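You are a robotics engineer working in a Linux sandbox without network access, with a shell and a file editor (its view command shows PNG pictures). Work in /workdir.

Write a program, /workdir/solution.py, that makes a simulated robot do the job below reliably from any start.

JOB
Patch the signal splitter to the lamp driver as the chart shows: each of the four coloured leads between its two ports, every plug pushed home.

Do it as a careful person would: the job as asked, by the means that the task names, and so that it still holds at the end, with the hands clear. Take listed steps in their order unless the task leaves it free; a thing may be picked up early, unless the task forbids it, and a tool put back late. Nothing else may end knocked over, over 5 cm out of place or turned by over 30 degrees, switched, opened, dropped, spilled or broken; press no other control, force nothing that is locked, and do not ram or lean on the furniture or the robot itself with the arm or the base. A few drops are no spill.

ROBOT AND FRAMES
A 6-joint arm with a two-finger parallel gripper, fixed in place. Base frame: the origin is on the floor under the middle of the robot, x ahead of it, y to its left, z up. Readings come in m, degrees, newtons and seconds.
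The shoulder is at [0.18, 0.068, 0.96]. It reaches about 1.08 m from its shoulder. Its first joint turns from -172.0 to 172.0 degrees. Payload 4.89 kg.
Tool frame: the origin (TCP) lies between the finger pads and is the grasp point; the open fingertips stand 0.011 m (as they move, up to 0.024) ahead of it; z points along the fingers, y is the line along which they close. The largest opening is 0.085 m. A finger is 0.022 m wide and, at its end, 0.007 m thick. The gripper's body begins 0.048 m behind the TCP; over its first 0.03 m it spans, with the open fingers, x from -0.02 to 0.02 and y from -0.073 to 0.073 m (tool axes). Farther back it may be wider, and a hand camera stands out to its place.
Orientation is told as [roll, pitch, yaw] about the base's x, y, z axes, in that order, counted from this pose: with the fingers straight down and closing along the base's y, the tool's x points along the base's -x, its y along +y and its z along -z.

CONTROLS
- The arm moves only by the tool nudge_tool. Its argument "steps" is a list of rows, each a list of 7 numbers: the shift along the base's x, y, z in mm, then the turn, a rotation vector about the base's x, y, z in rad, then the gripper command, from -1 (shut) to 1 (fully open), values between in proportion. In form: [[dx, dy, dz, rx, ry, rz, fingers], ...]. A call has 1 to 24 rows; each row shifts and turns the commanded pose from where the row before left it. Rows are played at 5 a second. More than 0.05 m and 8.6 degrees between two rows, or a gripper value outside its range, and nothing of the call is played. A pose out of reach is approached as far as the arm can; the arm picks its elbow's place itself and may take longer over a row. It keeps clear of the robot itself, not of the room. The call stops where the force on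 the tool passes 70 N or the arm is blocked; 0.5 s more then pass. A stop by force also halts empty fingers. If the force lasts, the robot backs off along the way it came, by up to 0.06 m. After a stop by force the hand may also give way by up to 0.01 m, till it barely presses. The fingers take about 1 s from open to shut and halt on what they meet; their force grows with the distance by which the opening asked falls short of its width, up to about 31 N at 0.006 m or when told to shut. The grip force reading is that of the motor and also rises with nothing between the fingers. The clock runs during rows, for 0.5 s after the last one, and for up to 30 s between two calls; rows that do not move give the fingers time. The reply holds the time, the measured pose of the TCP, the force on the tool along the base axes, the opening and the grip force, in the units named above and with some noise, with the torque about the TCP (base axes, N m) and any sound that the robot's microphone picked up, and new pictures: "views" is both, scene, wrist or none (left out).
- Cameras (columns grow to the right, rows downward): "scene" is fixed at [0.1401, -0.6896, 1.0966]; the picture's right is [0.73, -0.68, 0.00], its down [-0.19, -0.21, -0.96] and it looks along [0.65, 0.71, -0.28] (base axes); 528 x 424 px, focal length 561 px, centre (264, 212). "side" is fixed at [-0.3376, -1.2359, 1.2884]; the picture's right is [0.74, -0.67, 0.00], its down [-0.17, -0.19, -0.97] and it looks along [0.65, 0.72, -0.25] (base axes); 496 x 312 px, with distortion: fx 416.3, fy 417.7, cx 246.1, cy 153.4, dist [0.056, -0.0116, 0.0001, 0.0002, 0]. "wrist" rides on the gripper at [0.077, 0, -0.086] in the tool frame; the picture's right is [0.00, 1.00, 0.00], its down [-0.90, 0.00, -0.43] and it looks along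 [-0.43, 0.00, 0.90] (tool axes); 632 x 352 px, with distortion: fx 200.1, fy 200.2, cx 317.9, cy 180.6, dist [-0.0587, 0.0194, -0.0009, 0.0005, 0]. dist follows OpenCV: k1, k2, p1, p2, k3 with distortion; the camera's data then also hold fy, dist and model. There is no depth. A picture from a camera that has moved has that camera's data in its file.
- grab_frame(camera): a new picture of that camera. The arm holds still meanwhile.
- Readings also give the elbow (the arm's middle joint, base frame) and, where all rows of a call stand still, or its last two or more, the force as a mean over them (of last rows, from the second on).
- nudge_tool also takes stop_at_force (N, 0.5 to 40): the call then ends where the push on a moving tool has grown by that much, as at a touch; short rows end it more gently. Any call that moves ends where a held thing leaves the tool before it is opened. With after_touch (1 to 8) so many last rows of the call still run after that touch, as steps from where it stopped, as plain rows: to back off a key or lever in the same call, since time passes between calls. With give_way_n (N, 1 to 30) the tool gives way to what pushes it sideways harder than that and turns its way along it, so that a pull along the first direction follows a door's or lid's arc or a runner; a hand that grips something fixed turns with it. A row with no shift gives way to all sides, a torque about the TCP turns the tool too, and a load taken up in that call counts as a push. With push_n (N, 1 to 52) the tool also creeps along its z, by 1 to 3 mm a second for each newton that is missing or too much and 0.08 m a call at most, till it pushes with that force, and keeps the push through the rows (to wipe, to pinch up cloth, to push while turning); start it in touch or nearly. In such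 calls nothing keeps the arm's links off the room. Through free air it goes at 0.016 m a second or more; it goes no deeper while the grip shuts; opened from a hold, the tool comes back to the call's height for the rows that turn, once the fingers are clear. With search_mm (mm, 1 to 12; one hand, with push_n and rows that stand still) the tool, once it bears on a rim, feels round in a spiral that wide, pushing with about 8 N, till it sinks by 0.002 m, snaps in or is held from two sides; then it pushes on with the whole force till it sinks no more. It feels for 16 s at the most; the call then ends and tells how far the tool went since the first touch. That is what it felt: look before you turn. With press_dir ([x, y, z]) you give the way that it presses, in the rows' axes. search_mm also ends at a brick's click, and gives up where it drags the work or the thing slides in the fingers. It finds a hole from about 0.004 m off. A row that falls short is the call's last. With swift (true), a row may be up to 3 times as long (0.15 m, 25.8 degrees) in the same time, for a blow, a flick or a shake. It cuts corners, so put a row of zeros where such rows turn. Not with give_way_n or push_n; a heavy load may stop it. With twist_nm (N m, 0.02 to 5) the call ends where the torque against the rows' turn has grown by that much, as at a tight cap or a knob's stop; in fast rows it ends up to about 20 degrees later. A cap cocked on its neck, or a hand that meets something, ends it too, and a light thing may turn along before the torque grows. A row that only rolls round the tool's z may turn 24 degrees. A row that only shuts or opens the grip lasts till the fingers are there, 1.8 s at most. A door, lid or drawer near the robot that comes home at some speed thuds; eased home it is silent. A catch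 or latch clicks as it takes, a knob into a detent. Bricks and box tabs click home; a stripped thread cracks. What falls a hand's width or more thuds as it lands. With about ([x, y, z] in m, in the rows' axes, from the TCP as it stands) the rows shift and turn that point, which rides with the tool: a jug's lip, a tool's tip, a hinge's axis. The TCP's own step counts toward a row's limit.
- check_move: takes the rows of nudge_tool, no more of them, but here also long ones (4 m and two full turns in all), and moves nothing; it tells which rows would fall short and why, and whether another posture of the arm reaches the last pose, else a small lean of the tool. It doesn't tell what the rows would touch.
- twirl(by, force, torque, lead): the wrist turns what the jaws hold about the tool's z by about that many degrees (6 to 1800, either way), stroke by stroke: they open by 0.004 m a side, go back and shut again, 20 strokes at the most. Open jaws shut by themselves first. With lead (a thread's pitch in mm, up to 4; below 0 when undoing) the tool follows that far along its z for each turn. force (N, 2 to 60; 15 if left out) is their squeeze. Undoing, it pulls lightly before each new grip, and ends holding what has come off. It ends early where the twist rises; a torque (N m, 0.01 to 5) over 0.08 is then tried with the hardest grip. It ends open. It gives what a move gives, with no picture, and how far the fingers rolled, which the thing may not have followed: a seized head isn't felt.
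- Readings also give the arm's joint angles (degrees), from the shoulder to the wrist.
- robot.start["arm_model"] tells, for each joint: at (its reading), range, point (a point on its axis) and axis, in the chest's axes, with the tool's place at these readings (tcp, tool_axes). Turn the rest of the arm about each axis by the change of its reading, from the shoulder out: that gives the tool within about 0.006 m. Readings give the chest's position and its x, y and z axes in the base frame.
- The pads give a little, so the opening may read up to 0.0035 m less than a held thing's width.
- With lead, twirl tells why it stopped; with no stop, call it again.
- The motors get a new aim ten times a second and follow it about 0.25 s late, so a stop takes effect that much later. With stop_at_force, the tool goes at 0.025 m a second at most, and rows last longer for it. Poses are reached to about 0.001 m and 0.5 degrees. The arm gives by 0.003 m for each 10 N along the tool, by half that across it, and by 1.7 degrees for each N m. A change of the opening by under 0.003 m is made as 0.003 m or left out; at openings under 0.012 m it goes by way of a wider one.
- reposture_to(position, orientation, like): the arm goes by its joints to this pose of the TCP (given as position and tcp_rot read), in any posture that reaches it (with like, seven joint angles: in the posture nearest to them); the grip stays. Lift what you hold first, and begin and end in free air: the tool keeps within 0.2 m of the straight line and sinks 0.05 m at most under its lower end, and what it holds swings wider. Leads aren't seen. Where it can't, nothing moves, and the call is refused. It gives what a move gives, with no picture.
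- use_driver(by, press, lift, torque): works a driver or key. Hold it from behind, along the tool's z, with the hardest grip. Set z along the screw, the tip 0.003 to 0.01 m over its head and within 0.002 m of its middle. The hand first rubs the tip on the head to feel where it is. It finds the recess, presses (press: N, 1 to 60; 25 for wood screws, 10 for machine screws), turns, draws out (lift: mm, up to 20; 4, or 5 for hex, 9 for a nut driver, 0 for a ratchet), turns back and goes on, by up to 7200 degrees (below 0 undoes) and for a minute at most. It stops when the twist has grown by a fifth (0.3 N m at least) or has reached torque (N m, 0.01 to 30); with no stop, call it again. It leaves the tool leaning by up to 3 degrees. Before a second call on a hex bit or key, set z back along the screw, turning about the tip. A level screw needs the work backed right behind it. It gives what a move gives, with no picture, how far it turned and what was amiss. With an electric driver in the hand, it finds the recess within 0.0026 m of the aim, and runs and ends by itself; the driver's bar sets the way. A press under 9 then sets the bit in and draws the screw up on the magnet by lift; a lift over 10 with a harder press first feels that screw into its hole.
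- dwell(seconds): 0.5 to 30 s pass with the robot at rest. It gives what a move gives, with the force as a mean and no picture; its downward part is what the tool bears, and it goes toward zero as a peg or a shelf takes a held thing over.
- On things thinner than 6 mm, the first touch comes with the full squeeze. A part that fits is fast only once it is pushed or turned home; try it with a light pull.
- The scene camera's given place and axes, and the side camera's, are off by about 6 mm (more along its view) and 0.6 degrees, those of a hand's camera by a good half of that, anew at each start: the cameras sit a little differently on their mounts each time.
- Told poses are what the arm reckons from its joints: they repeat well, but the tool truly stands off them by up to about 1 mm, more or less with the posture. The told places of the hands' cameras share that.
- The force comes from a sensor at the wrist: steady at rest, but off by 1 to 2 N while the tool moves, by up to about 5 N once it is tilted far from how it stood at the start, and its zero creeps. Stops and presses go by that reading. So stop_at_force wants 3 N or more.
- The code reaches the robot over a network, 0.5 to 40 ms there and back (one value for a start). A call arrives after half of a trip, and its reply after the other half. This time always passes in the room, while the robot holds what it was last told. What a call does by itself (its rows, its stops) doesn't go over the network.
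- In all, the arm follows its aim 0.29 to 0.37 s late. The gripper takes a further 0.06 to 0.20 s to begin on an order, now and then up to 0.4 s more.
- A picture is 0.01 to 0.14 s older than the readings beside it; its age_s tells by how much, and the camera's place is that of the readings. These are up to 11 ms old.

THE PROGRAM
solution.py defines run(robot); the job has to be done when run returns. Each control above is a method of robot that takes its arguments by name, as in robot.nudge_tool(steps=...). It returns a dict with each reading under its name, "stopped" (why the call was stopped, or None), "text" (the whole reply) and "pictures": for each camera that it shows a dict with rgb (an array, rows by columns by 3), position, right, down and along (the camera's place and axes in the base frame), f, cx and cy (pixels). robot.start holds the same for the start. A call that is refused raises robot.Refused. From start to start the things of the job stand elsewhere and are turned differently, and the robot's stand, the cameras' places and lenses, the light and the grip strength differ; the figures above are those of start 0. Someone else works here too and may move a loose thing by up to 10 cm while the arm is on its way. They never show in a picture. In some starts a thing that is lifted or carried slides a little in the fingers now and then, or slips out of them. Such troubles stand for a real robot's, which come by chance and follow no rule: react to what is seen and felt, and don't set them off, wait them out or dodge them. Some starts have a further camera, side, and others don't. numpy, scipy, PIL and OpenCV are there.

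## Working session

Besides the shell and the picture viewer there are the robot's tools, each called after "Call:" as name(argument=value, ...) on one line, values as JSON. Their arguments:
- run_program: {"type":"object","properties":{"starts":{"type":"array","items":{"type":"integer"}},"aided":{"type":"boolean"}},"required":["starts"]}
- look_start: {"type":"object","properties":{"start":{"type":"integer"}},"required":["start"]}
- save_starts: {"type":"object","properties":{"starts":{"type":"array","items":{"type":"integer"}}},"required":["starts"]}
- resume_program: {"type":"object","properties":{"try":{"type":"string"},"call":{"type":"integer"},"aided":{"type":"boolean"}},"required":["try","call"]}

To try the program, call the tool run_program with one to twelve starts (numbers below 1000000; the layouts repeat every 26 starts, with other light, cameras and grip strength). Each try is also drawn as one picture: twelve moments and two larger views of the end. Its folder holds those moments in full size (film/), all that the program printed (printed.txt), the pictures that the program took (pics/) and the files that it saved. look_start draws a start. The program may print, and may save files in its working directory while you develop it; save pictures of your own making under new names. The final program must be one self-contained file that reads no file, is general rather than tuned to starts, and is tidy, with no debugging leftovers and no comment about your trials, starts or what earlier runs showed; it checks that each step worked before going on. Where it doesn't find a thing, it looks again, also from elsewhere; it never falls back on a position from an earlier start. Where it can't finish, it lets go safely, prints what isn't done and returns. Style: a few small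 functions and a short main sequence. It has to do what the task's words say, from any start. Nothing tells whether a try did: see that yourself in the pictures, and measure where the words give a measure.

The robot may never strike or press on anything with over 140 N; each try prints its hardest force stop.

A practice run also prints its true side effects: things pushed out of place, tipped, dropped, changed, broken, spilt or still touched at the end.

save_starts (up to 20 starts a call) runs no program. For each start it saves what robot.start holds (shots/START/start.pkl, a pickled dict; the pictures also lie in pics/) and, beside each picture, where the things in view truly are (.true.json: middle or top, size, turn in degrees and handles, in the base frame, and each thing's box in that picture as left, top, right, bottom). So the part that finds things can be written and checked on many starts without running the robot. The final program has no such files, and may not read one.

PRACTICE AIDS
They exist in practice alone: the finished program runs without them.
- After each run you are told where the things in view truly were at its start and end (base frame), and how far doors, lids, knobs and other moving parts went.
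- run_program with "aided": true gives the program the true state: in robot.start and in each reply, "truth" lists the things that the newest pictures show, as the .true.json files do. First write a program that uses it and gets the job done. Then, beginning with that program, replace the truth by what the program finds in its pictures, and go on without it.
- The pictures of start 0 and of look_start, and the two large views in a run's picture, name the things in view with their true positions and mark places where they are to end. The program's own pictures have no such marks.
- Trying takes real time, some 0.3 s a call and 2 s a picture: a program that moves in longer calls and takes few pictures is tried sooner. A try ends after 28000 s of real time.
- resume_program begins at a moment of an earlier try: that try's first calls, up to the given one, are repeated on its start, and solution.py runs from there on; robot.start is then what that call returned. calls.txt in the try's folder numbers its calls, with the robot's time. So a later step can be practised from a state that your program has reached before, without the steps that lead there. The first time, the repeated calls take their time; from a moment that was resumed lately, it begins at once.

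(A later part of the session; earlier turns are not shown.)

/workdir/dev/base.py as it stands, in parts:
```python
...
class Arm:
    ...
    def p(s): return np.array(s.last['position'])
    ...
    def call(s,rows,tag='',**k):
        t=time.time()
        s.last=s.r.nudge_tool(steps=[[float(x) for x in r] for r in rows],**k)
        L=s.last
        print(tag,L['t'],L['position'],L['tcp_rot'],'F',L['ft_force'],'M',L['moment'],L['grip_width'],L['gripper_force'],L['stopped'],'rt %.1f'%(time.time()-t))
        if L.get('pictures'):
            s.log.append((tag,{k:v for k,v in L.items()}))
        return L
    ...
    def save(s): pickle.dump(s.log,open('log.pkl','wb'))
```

View /workdir/v/a.png

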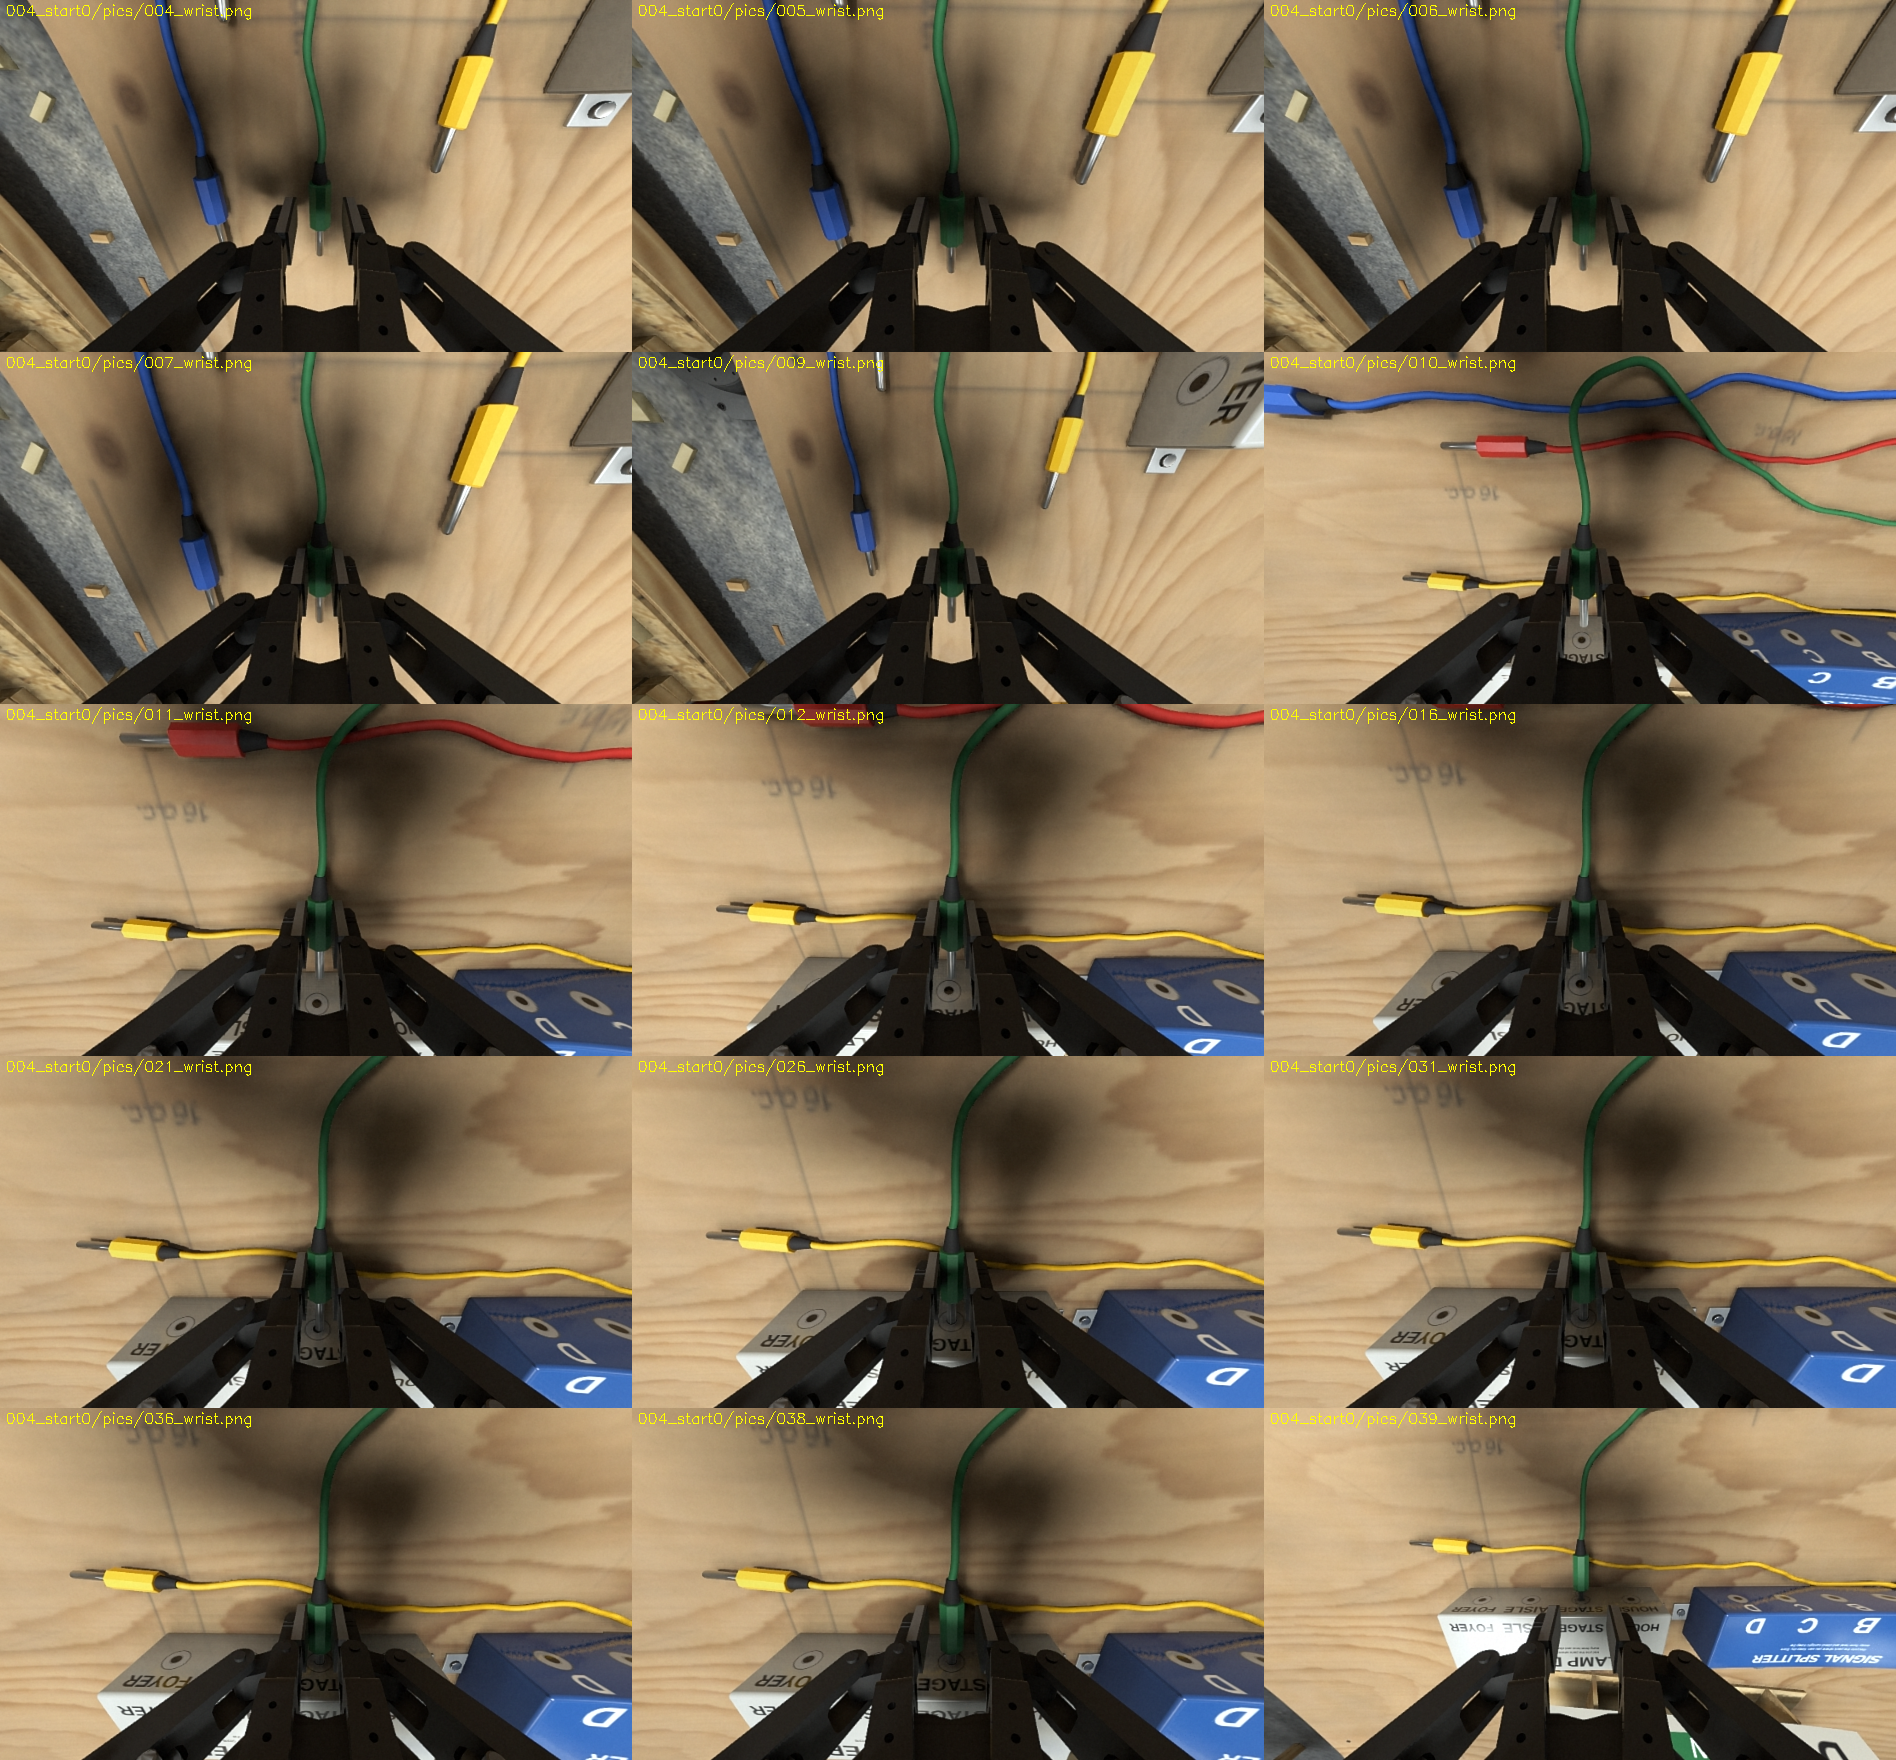

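```bash
cd /workdir; cat dev/base.py - > solution.py <<'E'
def plug(a,n):
    print([ (t['centre'],t['yaw'],t['tilt']) for t in a.last['truth'] if t['name']==n])
def run(robot):
    a=Arm(robot); a.grip=-1
    try:
        W=dict(views='wrist',hold=1)
        a.call([[0,-2,3,0,0,0,-1],[0]*6+[-1],[0]*6+[-1]],'al')
        for i in range(20):
            a.call([[2,0,0,0,0,0,-1],[0]*6+[-1],[0]*6+[-1]],'in',views='wrist' if i%2==1 else 'none')
            if i%2==1: plug(a,'green plug')
            x=[l for l in a.last['text'].split('\n') if l.split(':')[0] not in ('t','position','tcp_rot','ft_force','mean force','moment','grip_width','gripper_force','joint angles','elbow','chest position','chest axes') and not l.startswith('joints')]
            if x: print(x,a.last.keys())
            if a.last['ft_force'][0]<-48: break
        for i in range(20):
            a.call([[-2,0,0,0,0,0,-1],[0]*6+[-1],[0]*6+[-1]],'out',views='wrist' if i%2==1 else 'none')
            if i%2==1: plug(a,'green plug')
    finally: a.save()
E
cat runs/004_start0/calls.txt | tail -4
```

```text
29 44.1 s nudge_tool
30 45.4 s nudge_tool
31 47.9 s nudge_tool
32 49.2 s nudge_tool
```

Call:
resume_program(try="004_start0", call=30, aided=true)

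```text
start 0: the program ran to its end; ended at 92 s after 36 calls; force stops 0; side effects: lp green lead b is still touched; picture: runs/005_start0/film.png
truly, at the start (base frame, m): blue patch lead middle [0.659, -0.098, 0.723]; blue plug middle [0.656, 0.177, 0.728], turned 1.0 degrees; blue plug middle [0.662, -0.373, 0.728], turned -179.0 degrees; red patch lead middle [0.702, 0.051, 0.723]; red plug middle [0.712, 0.326, 0.728], turned -2.0 degrees; red plug middle [0.691, -0.224, 0.728], turned 178.0 degrees; green patch lead middle [0.735, -0.102, 0.723]; green plug middle [0.732, 0.173, 0.728], turned 1.0 degrees; green plug middle [0.738, -0.377, 0.728], turned -179.0 degrees; yellow patch lead middle [0.845, -0.03, 0.723]; yellow plug middle [0.873, 0.243, 0.728], turned -6.0 degrees; yellow plug middle [0.817, -0.304, 0.728], turned 174.0 degrees
truly, at the end (base frame, m): blue patch lead middle [0.659, -0.098, 0.723]; blue plug middle [0.656, 0.177, 0.728], turned 0.0 degrees; blue plug middle [0.662, -0.373, 0.728], turned -179.0 degrees; red patch lead middle [0.697, 0.051, 0.723]; red plug middle [0.713, 0.326, 0.728], turned -2.0 degrees; red plug middle [0.691, -0.224, 0.728], turned 178.0 degrees; green patch lead middle [0.706, 0.009, 0.731]; green plug middle [0.751, 0.264, 0.728], turned -21.0 degrees; green plug middle [0.837, -0.159, 0.754], turned -90.0 degrees; yellow patch lead middle [0.845, -0.03, 0.723]; yellow plug middle [0.873, 0.243, 0.728], turned -6.0 degrees; yellow plug middle [0.817, -0.304, 0.728], turned 174.0 degrees; patch chart middle [1.104, -0.013, 0.877], turned -98.0 degrees
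, -90.0, 90)]
out 72.6 [0.8588, -0.1584, 0.7702] [-0.1, 1.3, 0.0] F [-18.6, -0.7, 3.0] M [0.1, 0.55, -0.02] 0.0156 30.7 None rt 1.5
out 73.9 [0.8587, -0.1584, 0.7701] [-0.1, 1.1, 0.0] F [-12.2, 0.7, 1.3] M [0.13, 0.52, -0.03] 0.0156 30.8 None rt 1.8
[([0.75, 0.264, 0.728], -21.0, 90), ([0.86, -0.159, 0.754], -90.0, 91)]
out 75.2 [0.8586, -0.1584, 0.7701] [-0.2, 0.8, 0.0] F [-5.1, -0.8, -0.7] M [0.06, 0.44, 0.0] 0.0156 30.8 None rt 1.8
out 76.5 [0.8585, -0.1584, 0.7701] [-0.3, 0.6, 0.0] F [-1.3, -2.9, -2.2] M [0.05, 0.36, -0.02] 0.0156 30.8 None rt 2.2
[([0.75, 0.264, 0.728], -21.0, 90), ([0.86, -0.159, 0.754], -90.0, 91)]
out 77.8 [0.8584, -0.1584, 0.7701] [-0.3, 0.2, 0.0] F [5.5, -1.7, -3.5] M [0.04, 0.25, -0.02] 0.0156 31.1 None rt 1.5
out 79.1 [0.8583, -0.1583, 0.7702] [-0.4, -0.2, 0.0] F [11.3, -2.8, -5.2] M [-0.02, 0.1, -0.04] 0.0156 30.8 None rt 1.9
[([0.75, 0.264, 0.728], -21.0, 90), ([0.86, -0.159, 0.754], -90.0, 91)]
out 80.4 [0.8585, -0.1583, 0.7703] [-0.4, -0.5, 0.0] F [16.3, -3.4, -6.1] M [-0.01, 0.01, -0.06] 0.0156 30.4 None rt 1.4
out 81.7 [0.8553, -0.158, 0.7703] [-0.4, -0.6, -0.1] F [17.2, -3.0, -5.3] M [-0.04, 0.06, -0.06] 0.0156 30.7 None rt 2.9
[([0.75, 0.264, 0.728], -21.0, 90), ([0.857, -0.159, 0.754], -90.0, 91)]
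out 83.0 [0.8541, -0.1581, 0.7702] [-0.4, -0.6, -0.1] F [16.7, -3.0, -5.9] M [-0.05, 0.04, -0.08] 0.0156 30.9 None rt 2.4
out 84.3 [0.8517, -0.1581, 0.7702] [-0.3, -0.6, 0.0] F [15.8, -1.9, -6.0] M [0.04, 0.04, -0.04] 0.0156 30.8 None rt 2.6
[([0.75, 0.264, 0.728], -21.0, 90), ([0.854, -0.159, 0.754], -90.0, 91)]
out 85.6 [0.8496, -0.1585, 0.77] [-0.3, -0.6, 0.0] F [15.7, -1.9, -5.7] M [0.01, 0.03, -0.06] 0.0156 30.8 None rt 2.7
out 86.8 [0.8449, -0.1582, 0.7704] [-0.3, -0.2, -0.1] F [5.4, -1.7, -4.1] M [0.01, 0.1, -0.07] 0.0156 31.0 None rt 3.0
[([0.751, 0.264, 0.728], -21.0, 90), ([0.846, -0.159, 0.754], -90.0, 90)]
out 88.1 [0.8426, -0.1583, 0.7704] [-0.3, -0.2, -0.1] F [5.9, -1.6, -4.1] M [0.0, 0.18, -0.07] 0.0156 31.3 None rt 2.2
out 89.4 [0.8398, -0.1581, 0.7705] [-0.3, -0.1, -0.1] F [3.1, -2.0, -2.6] M [0.0, 0.17, -0.1] 0.0156 31.1 None rt 2.9
[([0.751, 0.264, 0.728], -21.0, 90), ([0.841, -0.159, 0.754], -90.0, 90)]
out 90.7 [0.837, -0.1584, 0.7708] [-0.3, 0.0, 0.0] F [2.0, -0.6, -2.4] M [0.02, 0.2, -0.01] 0.0156 30.7 None rt 1.9
out 92.0 [0.835, -0.1579, 0.7708] [-0.3, 0.0, -0.1] F [2.3, -2.1, -2.9] M [-0.02, 0.18, -0.1] 0.0156 31.0 None rt 2.8
[([0.751, 0.264, 0.728], -21.0, 90), ([0.837, -0.159, 0.754], -90.0, 90)]
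```

```bash
cd /workdir; d=$(ls -d runs/* | tail -1); cat $d/printed.txt
```

```text
al 46.7 [0.8381, -0.1582, 0.771] [-0.2, 1.1, 0.0] F [-22.1, 0.8, 3.9] M [-0.03, 0.39, -0.05] 0.0156 30.7 None rt 1.8
in 48.0 [0.8393, -0.1584, 0.7711] [-0.2, 1.1, 0.0] F [-24.6, 0.7, 4.6] M [-0.02, 0.37, 0.0] 0.0156 30.4 None rt 2.2
in 49.2 [0.8427, -0.1585, 0.7711] [-0.2, 1.2, 0.0] F [-22.2, 0.5, 3.0] M [-0.01, 0.37, 0.01] 0.0156 31.2 None rt 2.9
[([0.751, 0.264, 0.728], -20.0, 90), ([0.852, -0.159, 0.754], -90.0, 91)]
in 50.5 [0.8443, -0.1584, 0.7713] [-0.2, 1.2, 0.0] F [-23.1, 0.9, 4.3] M [0.01, 0.33, 0.04] 0.0156 30.4 None rt 2.3
in 51.8 [0.8456, -0.1585, 0.7711] [-0.2, 1.2, 0.0] F [-23.4, 0.8, 5.0] M [0.01, 0.36, 0.0] 0.0156 30.4 None rt 2.6
[([0.751, 0.264, 0.728], -20.0, 90), ([0.855, -0.159, 0.754], -90.0, 91)]
in 53.1 [0.8477, -0.1584, 0.7711] [-0.2, 1.3, 0.0] F [-22.7, 0.7, 4.1] M [0.03, 0.4, -0.02] 0.0156 30.5 None rt 2.8
in 54.4 [0.8497, -0.1583, 0.7713] [-0.2, 1.3, 0.1] F [-23.7, 1.5, 4.1] M [-0.01, 0.37, 0.02] 0.0156 30.6 None rt 3.0
[([0.75, 0.264, 0.728], -21.0, 90), ([0.859, -0.159, 0.754], -90.0, 91)]
['heard: snap'] dict_keys(['stopped', 'text', 't', 'position', 'tcp_rot', 'ft_force', 'mean force', 'moment', 'grip_width', 'gripper_force', 'joint angles', 'elbow', "joints allow a turn about the tool's z of", 'chest position', 'chest axes', 'heard', 'truth', 'pictures'])
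in 55.7 [0.8503, -0.1584, 0.7713] [-0.2, 1.3, 0.1] F [-27.8, 1.7, 4.7] M [-0.01, 0.48, 0.02] 0.0156 31.4 None rt 2.2
in 57.0 [0.8503, -0.1584, 0.7713] [-0.1, 1.5, 0.1] F [-32.6, 1.5, 5.4] M [0.01, 0.48, 0.02] 0.0156 30.8 None rt 1.8
[([0.75, 0.264, 0.728], -21.0, 90), ([0.86, -0.159, 0.754], -90.0, 91)]
in 58.3 [0.8525, -0.1586, 0.7712] [-0.1, 1.8, 0.0] F [-34.5, 1.4, 5.4] M [0.0, 0.58, 0.05] 0.0156 30.6 None rt 1.4
in 59.6 [0.8546, -0.1585, 0.7706] [-0.1, 1.7, 0.0] F [-34.4, 1.6, 5.7] M [-0.01, 0.59, 0.05] 0.0156 31.0 None rt 1.8
[([0.75, 0.264, 0.728], -21.0, 90), ([0.86, -0.159, 0.754], -90.0, 91)]
in 60.9 [0.8562, -0.1585, 0.7703] [-0.1, 1.8, 0.0] F [-34.4, 1.4, 4.8] M [-0.02, 0.59, 0.04] 0.0156 31.0 None rt 1.4
in 62.2 [0.8581, -0.1585, 0.7701] [-0.1, 1.7, 0.0] F [-35.0, 1.5, 5.3] M [-0.02, 0.47, 0.02] 0.0156 30.3 None rt 1.8
[([0.75, 0.264, 0.728], -21.0, 90), ([0.86, -0.159, 0.754], -90.0, 91)]
in 63.5 [0.8588, -0.1585, 0.7702] [-0.1, 1.4, 0.0] F [-39.0, 1.5, 5.7] M [0.01, 0.3, 0.02] 0.0156 30.8 None rt 1.7
in 64.8 [0.8588, -0.1585, 0.7702] [-0.1, 1.5, 0.0] F [-47.5, 1.7, 7.4] M [0.05, 0.21, 0.05] 0.0156 31.1 None rt 1.5
[([0.75, 0.264, 0.728], -21.0, 90), ([0.86, -0.159, 0.754], -90.0, 90)]
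in 66.1 [0.8588, -0.1585, 0.7702] [-0.1, 1.5, 0.1] F [-55.8, 3.8, 8.8] M [0.0, 0.09, 0.05] 0.0156 30.8 None rt 1.2
out 67.4 [0.8588, -0.1585, 0.7702] [-0.1, 1.5, 0.0] F [-47.4, 1.8, 7.6] M [0.04, 0.23, 0.04] 0.0156 30.4 None rt 1.2
out 68.7 [0.8588, -0.1585, 0.7702] [-0.1, 1.4, 0.0] F [-42.1, 1.6, 6.6] M [0.03, 0.26, 0.04] 0.0156 30.9 None rt 1.6
[([0.75, 0.264, 0.728], -21.0, 90), ([0.86, -0.159, 0.754], -90.0, 90)]
out 70.0 [0.8588, -0.1585, 0.7702] [-0.1, 1.4, 0.0] F [-31.0, 1.3, 5.8] M [0.13, 0.74, -0.02] 0.0156 31.0 None rt 1.3
out 71.3 [0.8588, -0.1585, 0.7702] [-0.1, 1.3, 0.0] F [-26.5, 1.0, 4.0] M [0.08, 0.41, 0.02] 0.0156 30.8 None rt 2.2
[([0.75, 0.264, 0.728], -21.0, 90), ([0.86, -0.159, 0.754], -90.0, 90)]
out 72.6 [0.8588, -0.1584, 0.7702] [-0.1, 1.3, 0.0] F [-18.6, -0.7, 3.0] M [0.1, 0.55, -0.02] 0.0156 30.7 None rt 1.5
out 73.9 [0.8587, -0.1584, 0.7701] [-0.1, 1.1, 0.0] F [-12.2, 0.7, 1.3] M [0.13, 0.52, -0.03] 0.0156 30.8 None rt 1.8
[([0.75, 0.264, 0.728], -21.0, 90), ([0.86, -0.159, 0.754], -90.0, 91)]
out 75.2 [0.8586, -0.1584, 0.7701] [-0.2, 0.8, 0.0] F [-5.1, -0.8, -0.7] M [0.06, 0.44, 0.0] 0.0156 30.8 None rt 1.8
out 76.5 [0.8585, -0.1584, 0.7701] [-0.3, 0.6, 0.0] F [-1.3, -2.9, -2.2] M [0.05, 0.36, -0.02] 0.0156 30.8 None rt 2.2
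[([0.75, 0.264, 0.728], -21.0, 90), ([0.86, -0.159, 0.754], -90.0, 91)]
out 77.8 [0.8584, -0.1584, 0.7701] [-0.3, 0.2, 0.0] F [5.5, -1.7, -3.5] M [0.04, 0.25, -0.02] 0.0156 31.1 None rt 1.5
out 79.1 [0.8583, -0.1583, 0.7702] [-0.4, -0.2, 0.0] F [11.3, -2.8, -5.2] M [-0.02, 0.1, -0.04] 0.0156 30.8 None rt 1.9
[([0.75, 0.264, 0.728], -21.0, 90), ([0.86, -0.159, 0.754], -90.0, 91)]
out 80.4 [0.8585, -0.1583, 0.7703] [-0.4, -0.5, 0.0] F [16.3, -3.4, -6.1] M [-0.01, 0.01, -0.06] 0.0156 30.4 None rt 1.4
out 81.7 [0.8553, -0.158, 0.7703] [-0.4, -0.6, -0.1] F [17.2, -3.0, -5.3] M [-0.04, 0.06, -0.06] 0.0156 30.7 None rt 2.9
[([0.75, 0.264, 0.728], -21.0, 90), ([0.857, -0.159, 0.754], -90.0, 91)]
out 83.0 [0.8541, -0.1581, 0.7702] [-0.4, -0.6, -0.1] F [16.7, -3.0, -5.9] M [-0.05, 0.04, -0.08] 0.0156 30.9 None rt 2.4
out 84.3 [0.8517, -0.1581, 0.7702] [-0.3, -0.6, 0.0] F [15.8, -1.9, -6.0] M [0.04, 0.04, -0.04] 0.0156 30.8 None rt 2.6
[([0.75, 0.264, 0.728], -21.0, 90), ([0.854, -0.159, 0.754], -90.0, 91)]
out 85.6 [0.8496, -0.1585, 0.77] [-0.3, -0.6, 0.0] F [15.7, -1.9, -5.7] M [0.01, 0.03, -0.06] 0.0156 30.8 None rt 2.7
out 86.8 [0.8449, -0.1582, 0.7704] [-0.3, -0.2, -0.1] F [5.4, -1.7, -4.1] M [0.01, 0.1, -0.07] 0.0156 31.0 None rt 3.0
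[([0.751, 0.264, 0.728], -21.0, 90), ([0.846, -0.159, 0.754], -90.0, 90)]
out 88.1 [0.8426, -0.1583, 0.7704] [-0.3, -0.2, -0.1] F [5.9, -1.6, -4.1] M [0.0, 0.18, -0.07] 0.0156 31.3 None rt 2.2
out 89.4 [0.8398, -0.1581, 0.7705] [-0.3, -0.1, -0.1] F [3.1, -2.0, -2.6] M [0.0, 0.17, -0.1] 0.0156 31.1 None rt 2.9
[([0.751, 0.264, 0.728], -21.0, 90), ([0.841, -0.159, 0.754], -90.0, 90)]
out 90.7 [0.837, -0.1584, 0.7708] [-0.3, 0.0, 0.0] F [2.0, -0.6, -2.4] M [0.02, 0.2, -0.01] 0.0156 30.7 None rt 1.9
out 92.0 [0.835, -0.1579, 0.7708] [-0.3, 0.0, -0.1] F [2.3, -2.1, -2.9] M [-0.02, 0.18, -0.1] 0.0156 31.0 None rt 2.8
[([0.751, 0.264, 0.728], -21.0, 90), ([0.837, -0.159, 0.754], -90.0, 90)]
```

```bash
cd /workdir; cat dev/base.py - > solution.py <<'E'
def plug(a,n):
    print([ (t['centre'],t['yaw'],t['tilt']) for t in a.last['truth'] if t['name']==n][1])
def run(robot):
    a=Arm(robot); a.grip=-1
    try:
        cur=np.array([.805,-.156,.7679])
        for dy,dz in [(0,0),(3,0),(4,0),(5,0),(6,0),(0,3),(0,-3),(0,4),(0,-4),(0,5),(0,-5),(0,6.5),(0,-6.5)]:
            tgt=np.array([.812,-.1585+dy/1000,.7700+dz/1000])
            a.call([[*((tgt-a.p)*1000),0,0,0,-1],[0]*6+[-1]],'to')
            a.call([[*((tgt-a.p)*1000),0,0,0,-1],[0]*6+[-1]],'to',views='wrist'); plug(a,'green plug')
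            a.call([[2,0,0,0,0,0,-1]]*10,f'poke {dy} {dz}',stop_at_force=7,views='wrist'); plug(a,'green plug')
            a.call([[-(a.p[0]-.812)*500,0,0,0,0,0,-1]]*2,'back')
    finally: a.save()
E
head -12 runs/004_start0/calls.txt
```

```text
1 3.5 s nudge_tool
2 5.6 s nudge_tool
3 7.3 s nudge_tool
4 9.0 s nudge_tool
5 10.1 s nudge_tool
6 12.1 s nudge_tool
7 13.3 s nudge_tool
8 16.6 s nudge_tool
9 18.1 s nudge_tool
10 19.4 s nudge_tool
11 20.7 s nudge_tool
12 22.0 s nudge_tool
```

Call:
resume_program(try="004_start0", call=10, aided=true)

```text
start 0: the program ran to its end; ended at 87 s after 52 calls; force stops 0; side effects: lp green lead b is still touched; picture: runs/006_start0/film.png
truly, at the start (base frame, m): blue patch lead middle [0.659, -0.098, 0.723]; blue plug middle [0.656, 0.177, 0.728], turned 1.0 degrees; blue plug middle [0.662, -0.373, 0.728], turned -179.0 degrees; red patch lead middle [0.702, 0.051, 0.723]; red plug middle [0.712, 0.326, 0.728], turned -2.0 degrees; red plug middle [0.691, -0.224, 0.728], turned 178.0 degrees; green patch lead middle [0.735, -0.102, 0.723]; green plug middle [0.732, 0.173, 0.728], turned 1.0 degrees; green plug middle [0.738, -0.377, 0.728], turned -179.0 degrees; yellow patch lead middle [0.845, -0.03, 0.723]; yellow plug middle [0.873, 0.243, 0.728], turned -6.0 degrees; yellow plug middle [0.817, -0.304, 0.728], turned 174.0 degrees
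truly, at the end (base frame, m): blue patch lead middle [0.659, -0.098, 0.723]; blue plug middle [0.656, 0.177, 0.728], turned 0.0 degrees; blue plug middle [0.662, -0.373, 0.728], turned -179.0 degrees; red patch lead middle [0.698, 0.051, 0.723]; red plug middle [0.713, 0.326, 0.728], turned -2.0 degrees; red plug middle [0.691, -0.224, 0.728], turned 178.0 degrees; green patch lead middle [0.701, 0.008, 0.728]; green plug middle [0.752, 0.264, 0.728], turned -20.0 degrees; green plug middle [0.824, -0.159, 0.746], turned -90.0 degrees; yellow patch lead middle [0.845, -0.03, 0.723]; yellow plug middle [0.873, 0.243, 0.728], turned -6.0 degrees; yellow plug middle [0.817, -0.304, 0.728], turned 174.0 degrees; patch chart middle [1.104, -0.013, 0.877], turned -98.0 degrees
0.758], -90.0, 93)
poke 0 5 70.3 [0.8187, -0.1589, 0.7752] [0.0, -0.1, 0.1] F [-0.6, 0.0, -0.5] M [0.01, 0.03, -0.01] 0.0156 31.3 stopped in row 6: the force on the tool changed by as much as was asked; the commanded pose now lies on the row's line, as far along as the tool got rt 4.7
([0.83, -0.16, 0.757], -90.0, 93)
back 71.5 [0.8124, -0.1587, 0.775] [0.0, -0.2, 0.1] F [0.6, -0.3, -0.5] M [0.06, 0.07, -0.03] 0.0156 31.1 None rt 2.4
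to 72.5 [0.8111, -0.1582, 0.7654] [0.0, -0.2, 0.1] F [0.0, 0.1, 0.2] M [-0.02, 0.02, 0.0] 0.0156 30.6 None rt 2.3
to 73.6 [0.812, -0.1592, 0.7652] [0.0, -0.2, 0.1] F [0.5, -0.1, -0.2] M [0.03, 0.08, -0.01] 0.0156 30.8 None rt 2.0
([0.823, -0.16, 0.748], -90.0, 93)
poke 0 -5 75.3 [0.8186, -0.1588, 0.7647] [0.0, -0.2, 0.1] F [-1.1, -0.2, -0.5] M [0.05, -0.02, 0.0] 0.0156 30.9 stopped in row 6: the force on the tool changed by as much as was asked; the commanded pose now lies on the row's line, as far along as the tool got rt 5.7
([0.83, -0.159, 0.747], -90.0, 93)
back 76.5 [0.8119, -0.1592, 0.7647] [0.0, -0.2, 0.1] F [0.6, -0.1, -0.2] M [0.01, 0.09, -0.01] 0.0156 30.8 None rt 2.9
to 77.5 [0.812, -0.1576, 0.7766] [0.0, -0.2, 0.1] F [0.5, -0.4, -0.9] M [0.06, 0.07, -0.03] 0.0156 30.7 None rt 2.8
to 78.6 [0.812, -0.1591, 0.7765] [0.0, -0.2, 0.1] F [0.3, -0.3, -0.7] M [0.05, 0.04, -0.01] 0.0156 30.3 None rt 2.2
([0.824, -0.16, 0.759], -90.0, 93)
poke 0 6.5 80.4 [0.8184, -0.1592, 0.7767] [0.0, -0.1, 0.0] F [-1.4, 0.3, 0.0] M [-0.02, 0.01, -0.01] 0.0156 31.3 stopped in row 6: the force on the tool changed by as much as was asked; the commanded pose now lies on the row's line, as far along as the tool got rt 3.9
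([0.83, -0.16, 0.759], -90.0, 93)
back 81.5 [0.8127, -0.1591, 0.7762] [-0.1, 0.0, 0.0] F [0.9, -0.2, -0.3] M [0.04, 0.12, -0.01] 0.0156 31.1 None rt 2.7
to 82.6 [0.8116, -0.158, 0.7641] [-0.1, 0.0, 0.0] F [0.2, -0.4, 0.1] M [0.06, 0.04, -0.04] 0.0156 31.5 None rt 2.5
to 83.7 [0.812, -0.1594, 0.7633] [-0.1, 0.0, 0.0] F [0.4, -0.1, 0.1] M [0.01, 0.08, -0.04] 0.0156 30.7 None rt 2.8
([0.823, -0.16, 0.746], -90.0, 93)
poke 0 -6.5 85.5 [0.8184, -0.1591, 0.7629] [-0.1, 0.0, 0.0] F [-0.7, -0.5, -0.6] M [0.08, 0.05, -0.03] 0.0156 30.8 stopped in row 7: the force on the tool changed by as much as was asked; the commanded pose now lies on the row's line, as far along as the tool got rt 5.3
([0.83, -0.16, 0.745], -90.0, 93)
back 86.6 [0.8126, -0.1586, 0.7639] [-0.1, 0.0, 0.0] F [0.6, 0.0, -0.3] M [0.01, 0.08, 0.0] 0.0156 30.8 None rt 2.4
```

```bash
cd /workdir; d=$(ls -d runs/* | tail -1); cat $d/printed.txt | grep -v ^back | cut -c1-150
```

```text
to 20.6 [0.812, -0.1583, 0.77] [-0.3, -0.1, 0.0] F [-0.1, 0.0, -0.4] M [0.0, 0.01, 0.0] 0.0156 30.7 None rt 1.9
to 21.6 [0.812, -0.1583, 0.77] [-0.3, -0.1, 0.0] F [-0.1, 0.2, -0.4] M [-0.03, 0.0, 0.0] 0.0156 30.0 None rt 1.4
([0.823, -0.159, 0.753], -90.0, 93)
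poke 0 0 24.5 [0.8288, -0.1585, 0.7697] [-0.2, 0.4, 0.2] F [1.1, -0.1, -0.6] M [0.04, 0.16, -0.01] 0.0156 31.0 stopped in row 10: the force on the too
([0.84, -0.159, 0.752], -90.0, 93)
to 26.7 [0.8118, -0.1558, 0.77] [-0.2, -0.3, 0.2] F [0.2, -0.4, -0.2] M [0.05, 0.04, 0.0] 0.0156 30.9 None rt 2.6
to 27.8 [0.8118, -0.1558, 0.77] [-0.2, -0.3, 0.2] F [0.0, 0.0, -0.2] M [0.0, 0.01, 0.01] 0.0156 30.7 None rt 1.8
([0.823, -0.156, 0.753], -90.0, 94)
poke 3 0 29.6 [0.8188, -0.1555, 0.7702] [-0.2, 0.0, 0.1] F [-0.6, 0.0, -0.1] M [-0.04, 0.02, -0.03] 0.0156 30.6 stopped in row 6: the force on the too
([0.83, -0.156, 0.753], -90.0, 93)
to 31.8 [0.8118, -0.1542, 0.7699] [-0.2, 0.0, 0.1] F [0.4, 0.0, -0.1] M [0.02, 0.07, -0.02] 0.0156 30.9 None rt 1.5
to 32.9 [0.8118, -0.1542, 0.7699] [-0.2, 0.0, 0.1] F [0.4, -0.1, 0.0] M [0.02, 0.06, -0.02] 0.0156 30.6 None rt 1.4
([0.823, -0.155, 0.752], -90.0, 93)
poke 4 0 34.7 [0.8187, -0.1543, 0.7696] [-0.2, 0.0, 0.1] F [-0.7, -0.1, -0.4] M [0.01, -0.02, 0.0] 0.0156 30.8 stopped in row 6: the force on the tool
([0.83, -0.155, 0.752], -90.0, 93)
to 36.9 [0.8121, -0.1536, 0.7704] [-0.2, 0.0, 0.1] F [0.7, 0.0, -0.3] M [0.02, 0.11, 0.0] 0.0156 30.6 None rt 2.2
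to 38.0 [0.8121, -0.1536, 0.7703] [-0.2, 0.0, 0.1] F [0.6, -0.2, -0.2] M [0.04, 0.08, 0.0] 0.0156 30.5 None rt 1.4
([0.824, -0.154, 0.753], -90.0, 93)
poke 5 0 39.7 [0.8187, -0.1532, 0.7697] [-0.2, 0.0, 0.1] F [-0.8, 0.3, -0.5] M [-0.03, 0.01, -0.02] 0.0156 30.8 stopped in row 6: the force on the too
([0.83, -0.154, 0.752], -90.0, 93)
to 41.9 [0.8119, -0.1522, 0.7708] [-0.2, 0.0, 0.1] F [0.3, -0.2, 0.1] M [0.02, 0.05, 0.0] 0.0156 30.7 None rt 1.8
to 43.0 [0.8127, -0.1527, 0.77] [-0.2, 0.0, 0.1] F [0.1, 0.1, -0.1] M [-0.02, 0.03, 0.01] 0.0156 31.5 None rt 2.6
([0.824, -0.153, 0.753], -90.0, 93)
poke 6 0 44.8 [0.8187, -0.1526, 0.7696] [-0.1, 0.3, 0.1] F [-0.5, 0.0, -0.3] M [0.02, 0.0, 0.0] 0.0156 30.9 stopped in row 6: the force on the tool ch
([0.83, -0.153, 0.752], -90.0, 93)
to 47.0 [0.8108, -0.1587, 0.7731] [-0.1, 0.3, 0.1] F [0.5, 0.6, 0.0] M [-0.07, 0.09, -0.02] 0.0156 31.5 None rt 2.2
to 48.1 [0.8125, -0.1584, 0.7729] [-0.1, 0.2, 0.1] F [0.0, 0.1, 0.0] M [-0.01, 0.01, -0.02] 0.0156 30.8 None rt 2.2
([0.824, -0.159, 0.755], -90.0, 93)
poke 0 3 50.0 [0.8208, -0.1582, 0.771] [-0.1, 0.2, 0.1] F [0.1, -0.2, -3.6] M [0.06, 0.24, 0.0] 0.0156 31.0 stopped in row 7: the force on the tool ch
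([0.832, -0.159, 0.753], -90.0, 92)
to 52.2 [0.8116, -0.1586, 0.7671] [0.0, -0.2, 0.1] F [0.4, 0.1, 0.5] M [-0.02, 0.07, 0.0] 0.0156 30.5 None rt 2.3
to 53.3 [0.8117, -0.1586, 0.7671] [0.0, -0.2, 0.1] F [0.4, -0.1, 0.5] M [0.01, 0.07, 0.0] 0.0156 31.2 None rt 1.6
([0.823, -0.159, 0.749], -90.0, 93)
poke 0 -3 55.0 [0.8184, -0.1584, 0.7664] [0.0, -0.2, 0.1] F [-0.7, 0.0, 0.1] M [0.0, 0.03, 0.0] 0.0156 31.0 stopped in row 6: the force on the tool ch
([0.83, -0.159, 0.749], -90.0, 93)
to 57.2 [0.8126, -0.158, 0.7731] [0.0, -0.2, 0.1] F [0.2, -0.2, -0.5] M [0.02, 0.04, -0.01] 0.0156 31.0 None rt 2.4
to 58.3 [0.8121, -0.159, 0.774] [0.0, -0.2, 0.1] F [0.2, 0.0, -0.6] M [0.01, 0.04, -0.01] 0.0156 31.1 None rt 2.8
([0.824, -0.159, 0.756], -90.0, 93)
poke 0 4 60.2 [0.8184, -0.1588, 0.7738] [0.0, -0.1, 0.1] F [-0.4, -0.1, -0.3] M [0.02, 0.02, -0.01] 0.0156 30.8 stopped in row 6: the force on the too
([0.83, -0.159, 0.756], -90.0, 93)
to 62.4 [0.8122, -0.1577, 0.7662] [0.0, -0.2, 0.1] F [0.0, -0.2, 0.2] M [0.05, 0.01, 0.01] 0.0156 30.7 None rt 2.1
to 63.5 [0.8115, -0.1583, 0.7661] [0.0, -0.2, 0.1] F [0.0, 0.0, 0.4] M [0.03, 0.01, -0.01] 0.0156 30.7 None rt 2.4
([0.823, -0.159, 0.748], -90.0, 93)
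poke 0 -4 65.3 [0.8184, -0.1584, 0.7656] [0.0, -0.1, 0.1] F [-0.5, 0.0, -0.5] M [0.03, 0.05, 0.0] 0.0156 31.2 stopped in row 6: the force on the tool 
([0.83, -0.159, 0.748], -90.0, 93)
to 67.5 [0.8124, -0.1581, 0.7743] [0.0, -0.2, 0.1] F [0.1, 0.1, -1.0] M [-0.01, 0.03, -0.02] 0.0156 30.6 None rt 2.3
to 68.6 [0.8116, -0.159, 0.7751] [0.0, -0.2, 0.1] F [0.1, -0.1, -1.0] M [0.03, 0.02, -0.03] 0.0156 31.1 None rt 2.4
([0.823, -0.159, 0.758], -90.0, 93)
poke 0 5 70.3 [0.8187, -0.1589, 0.7752] [0.0, -0.1, 0.1] F [-0.6, 0.0, -0.5] M [0.01, 0.03, -0.01] 0.0156 31.3 stopped in row 6: the force on the tool
([0.83, -0.16, 0.757], -90.0, 93)
to 72.5 [0.8111, -0.1582, 0.7654] [0.0, -0.2, 0.1] F [0.0, 0.1, 0.2] M [-0.02, 0.02, 0.0] 0.0156 30.6 None rt 2.3
to 73.6 [0.812, -0.1592, 0.7652] [0.0, -0.2, 0.1] F [0.5, -0.1, -0.2] M [0.03, 0.08, -0.01] 0.0156 30.8 None rt 2.0
([0.823, -0.16, 0.748], -90.0, 93)
poke 0 -5 75.3 [0.8186, -0.1588, 0.7647] [0.0, -0.2, 0.1] F [-1.1, -0.2, -0.5] M [0.05, -0.02, 0.0] 0.0156 30.9 stopped in row 6: the force on the too
([0.83, -0.159, 0.747], -90.0, 93)
to 77.5 [0.812, -0.1576, 0.7766] [0.0, -0.2, 0.1] F [0.5, -0.4, -0.9] M [0.06, 0.07, -0.03] 0.0156 30.7 None rt 2.8
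to 78.6 [0.812, -0.1591, 0.7765] [0.0, -0.2, 0.1] F [0.3, -0.3, -0.7] M [0.05, 0.04, -0.01] 0.0156 30.3 None rt 2.2
([0.824, -0.16, 0.759], -90.0, 93)
poke 0 6.5 80.4 [0.8184, -0.1592, 0.7767] [0.0, -0.1, 0.0] F [-1.4, 0.3, 0.0] M [-0.02, 0.01, -0.01] 0.0156 31.3 stopped in row 6: the force on the to
([0.83, -0.16, 0.759], -90.0, 93)
to 82.6 [0.8116, -0.158, 0.7641] [-0.1, 0.0, 0.0] F [0.2, -0.4, 0.1] M [0.06, 0.04, -0.04] 0.0156 31.5 None rt 2.5
to 83.7 [0.812, -0.1594, 0.7633] [-0.1, 0.0, 0.0] F [0.4, -0.1, 0.1] M [0.01, 0.08, -0.04] 0.0156 30.7 None rt 2.8
([0.823, -0.16, 0.746], -90.0, 93)
poke 0 -6.5 85.5 [0.8184, -0.1591, 0.7629] [-0.1, 0.0, 0.0] F [-0.7, -0.5, -0.6] M [0.08, 0.05, -0.03] 0.0156 30.8 stopped in row 7: the force on the 
([0.83, -0.16, 0.745], -90.0, 93)
```

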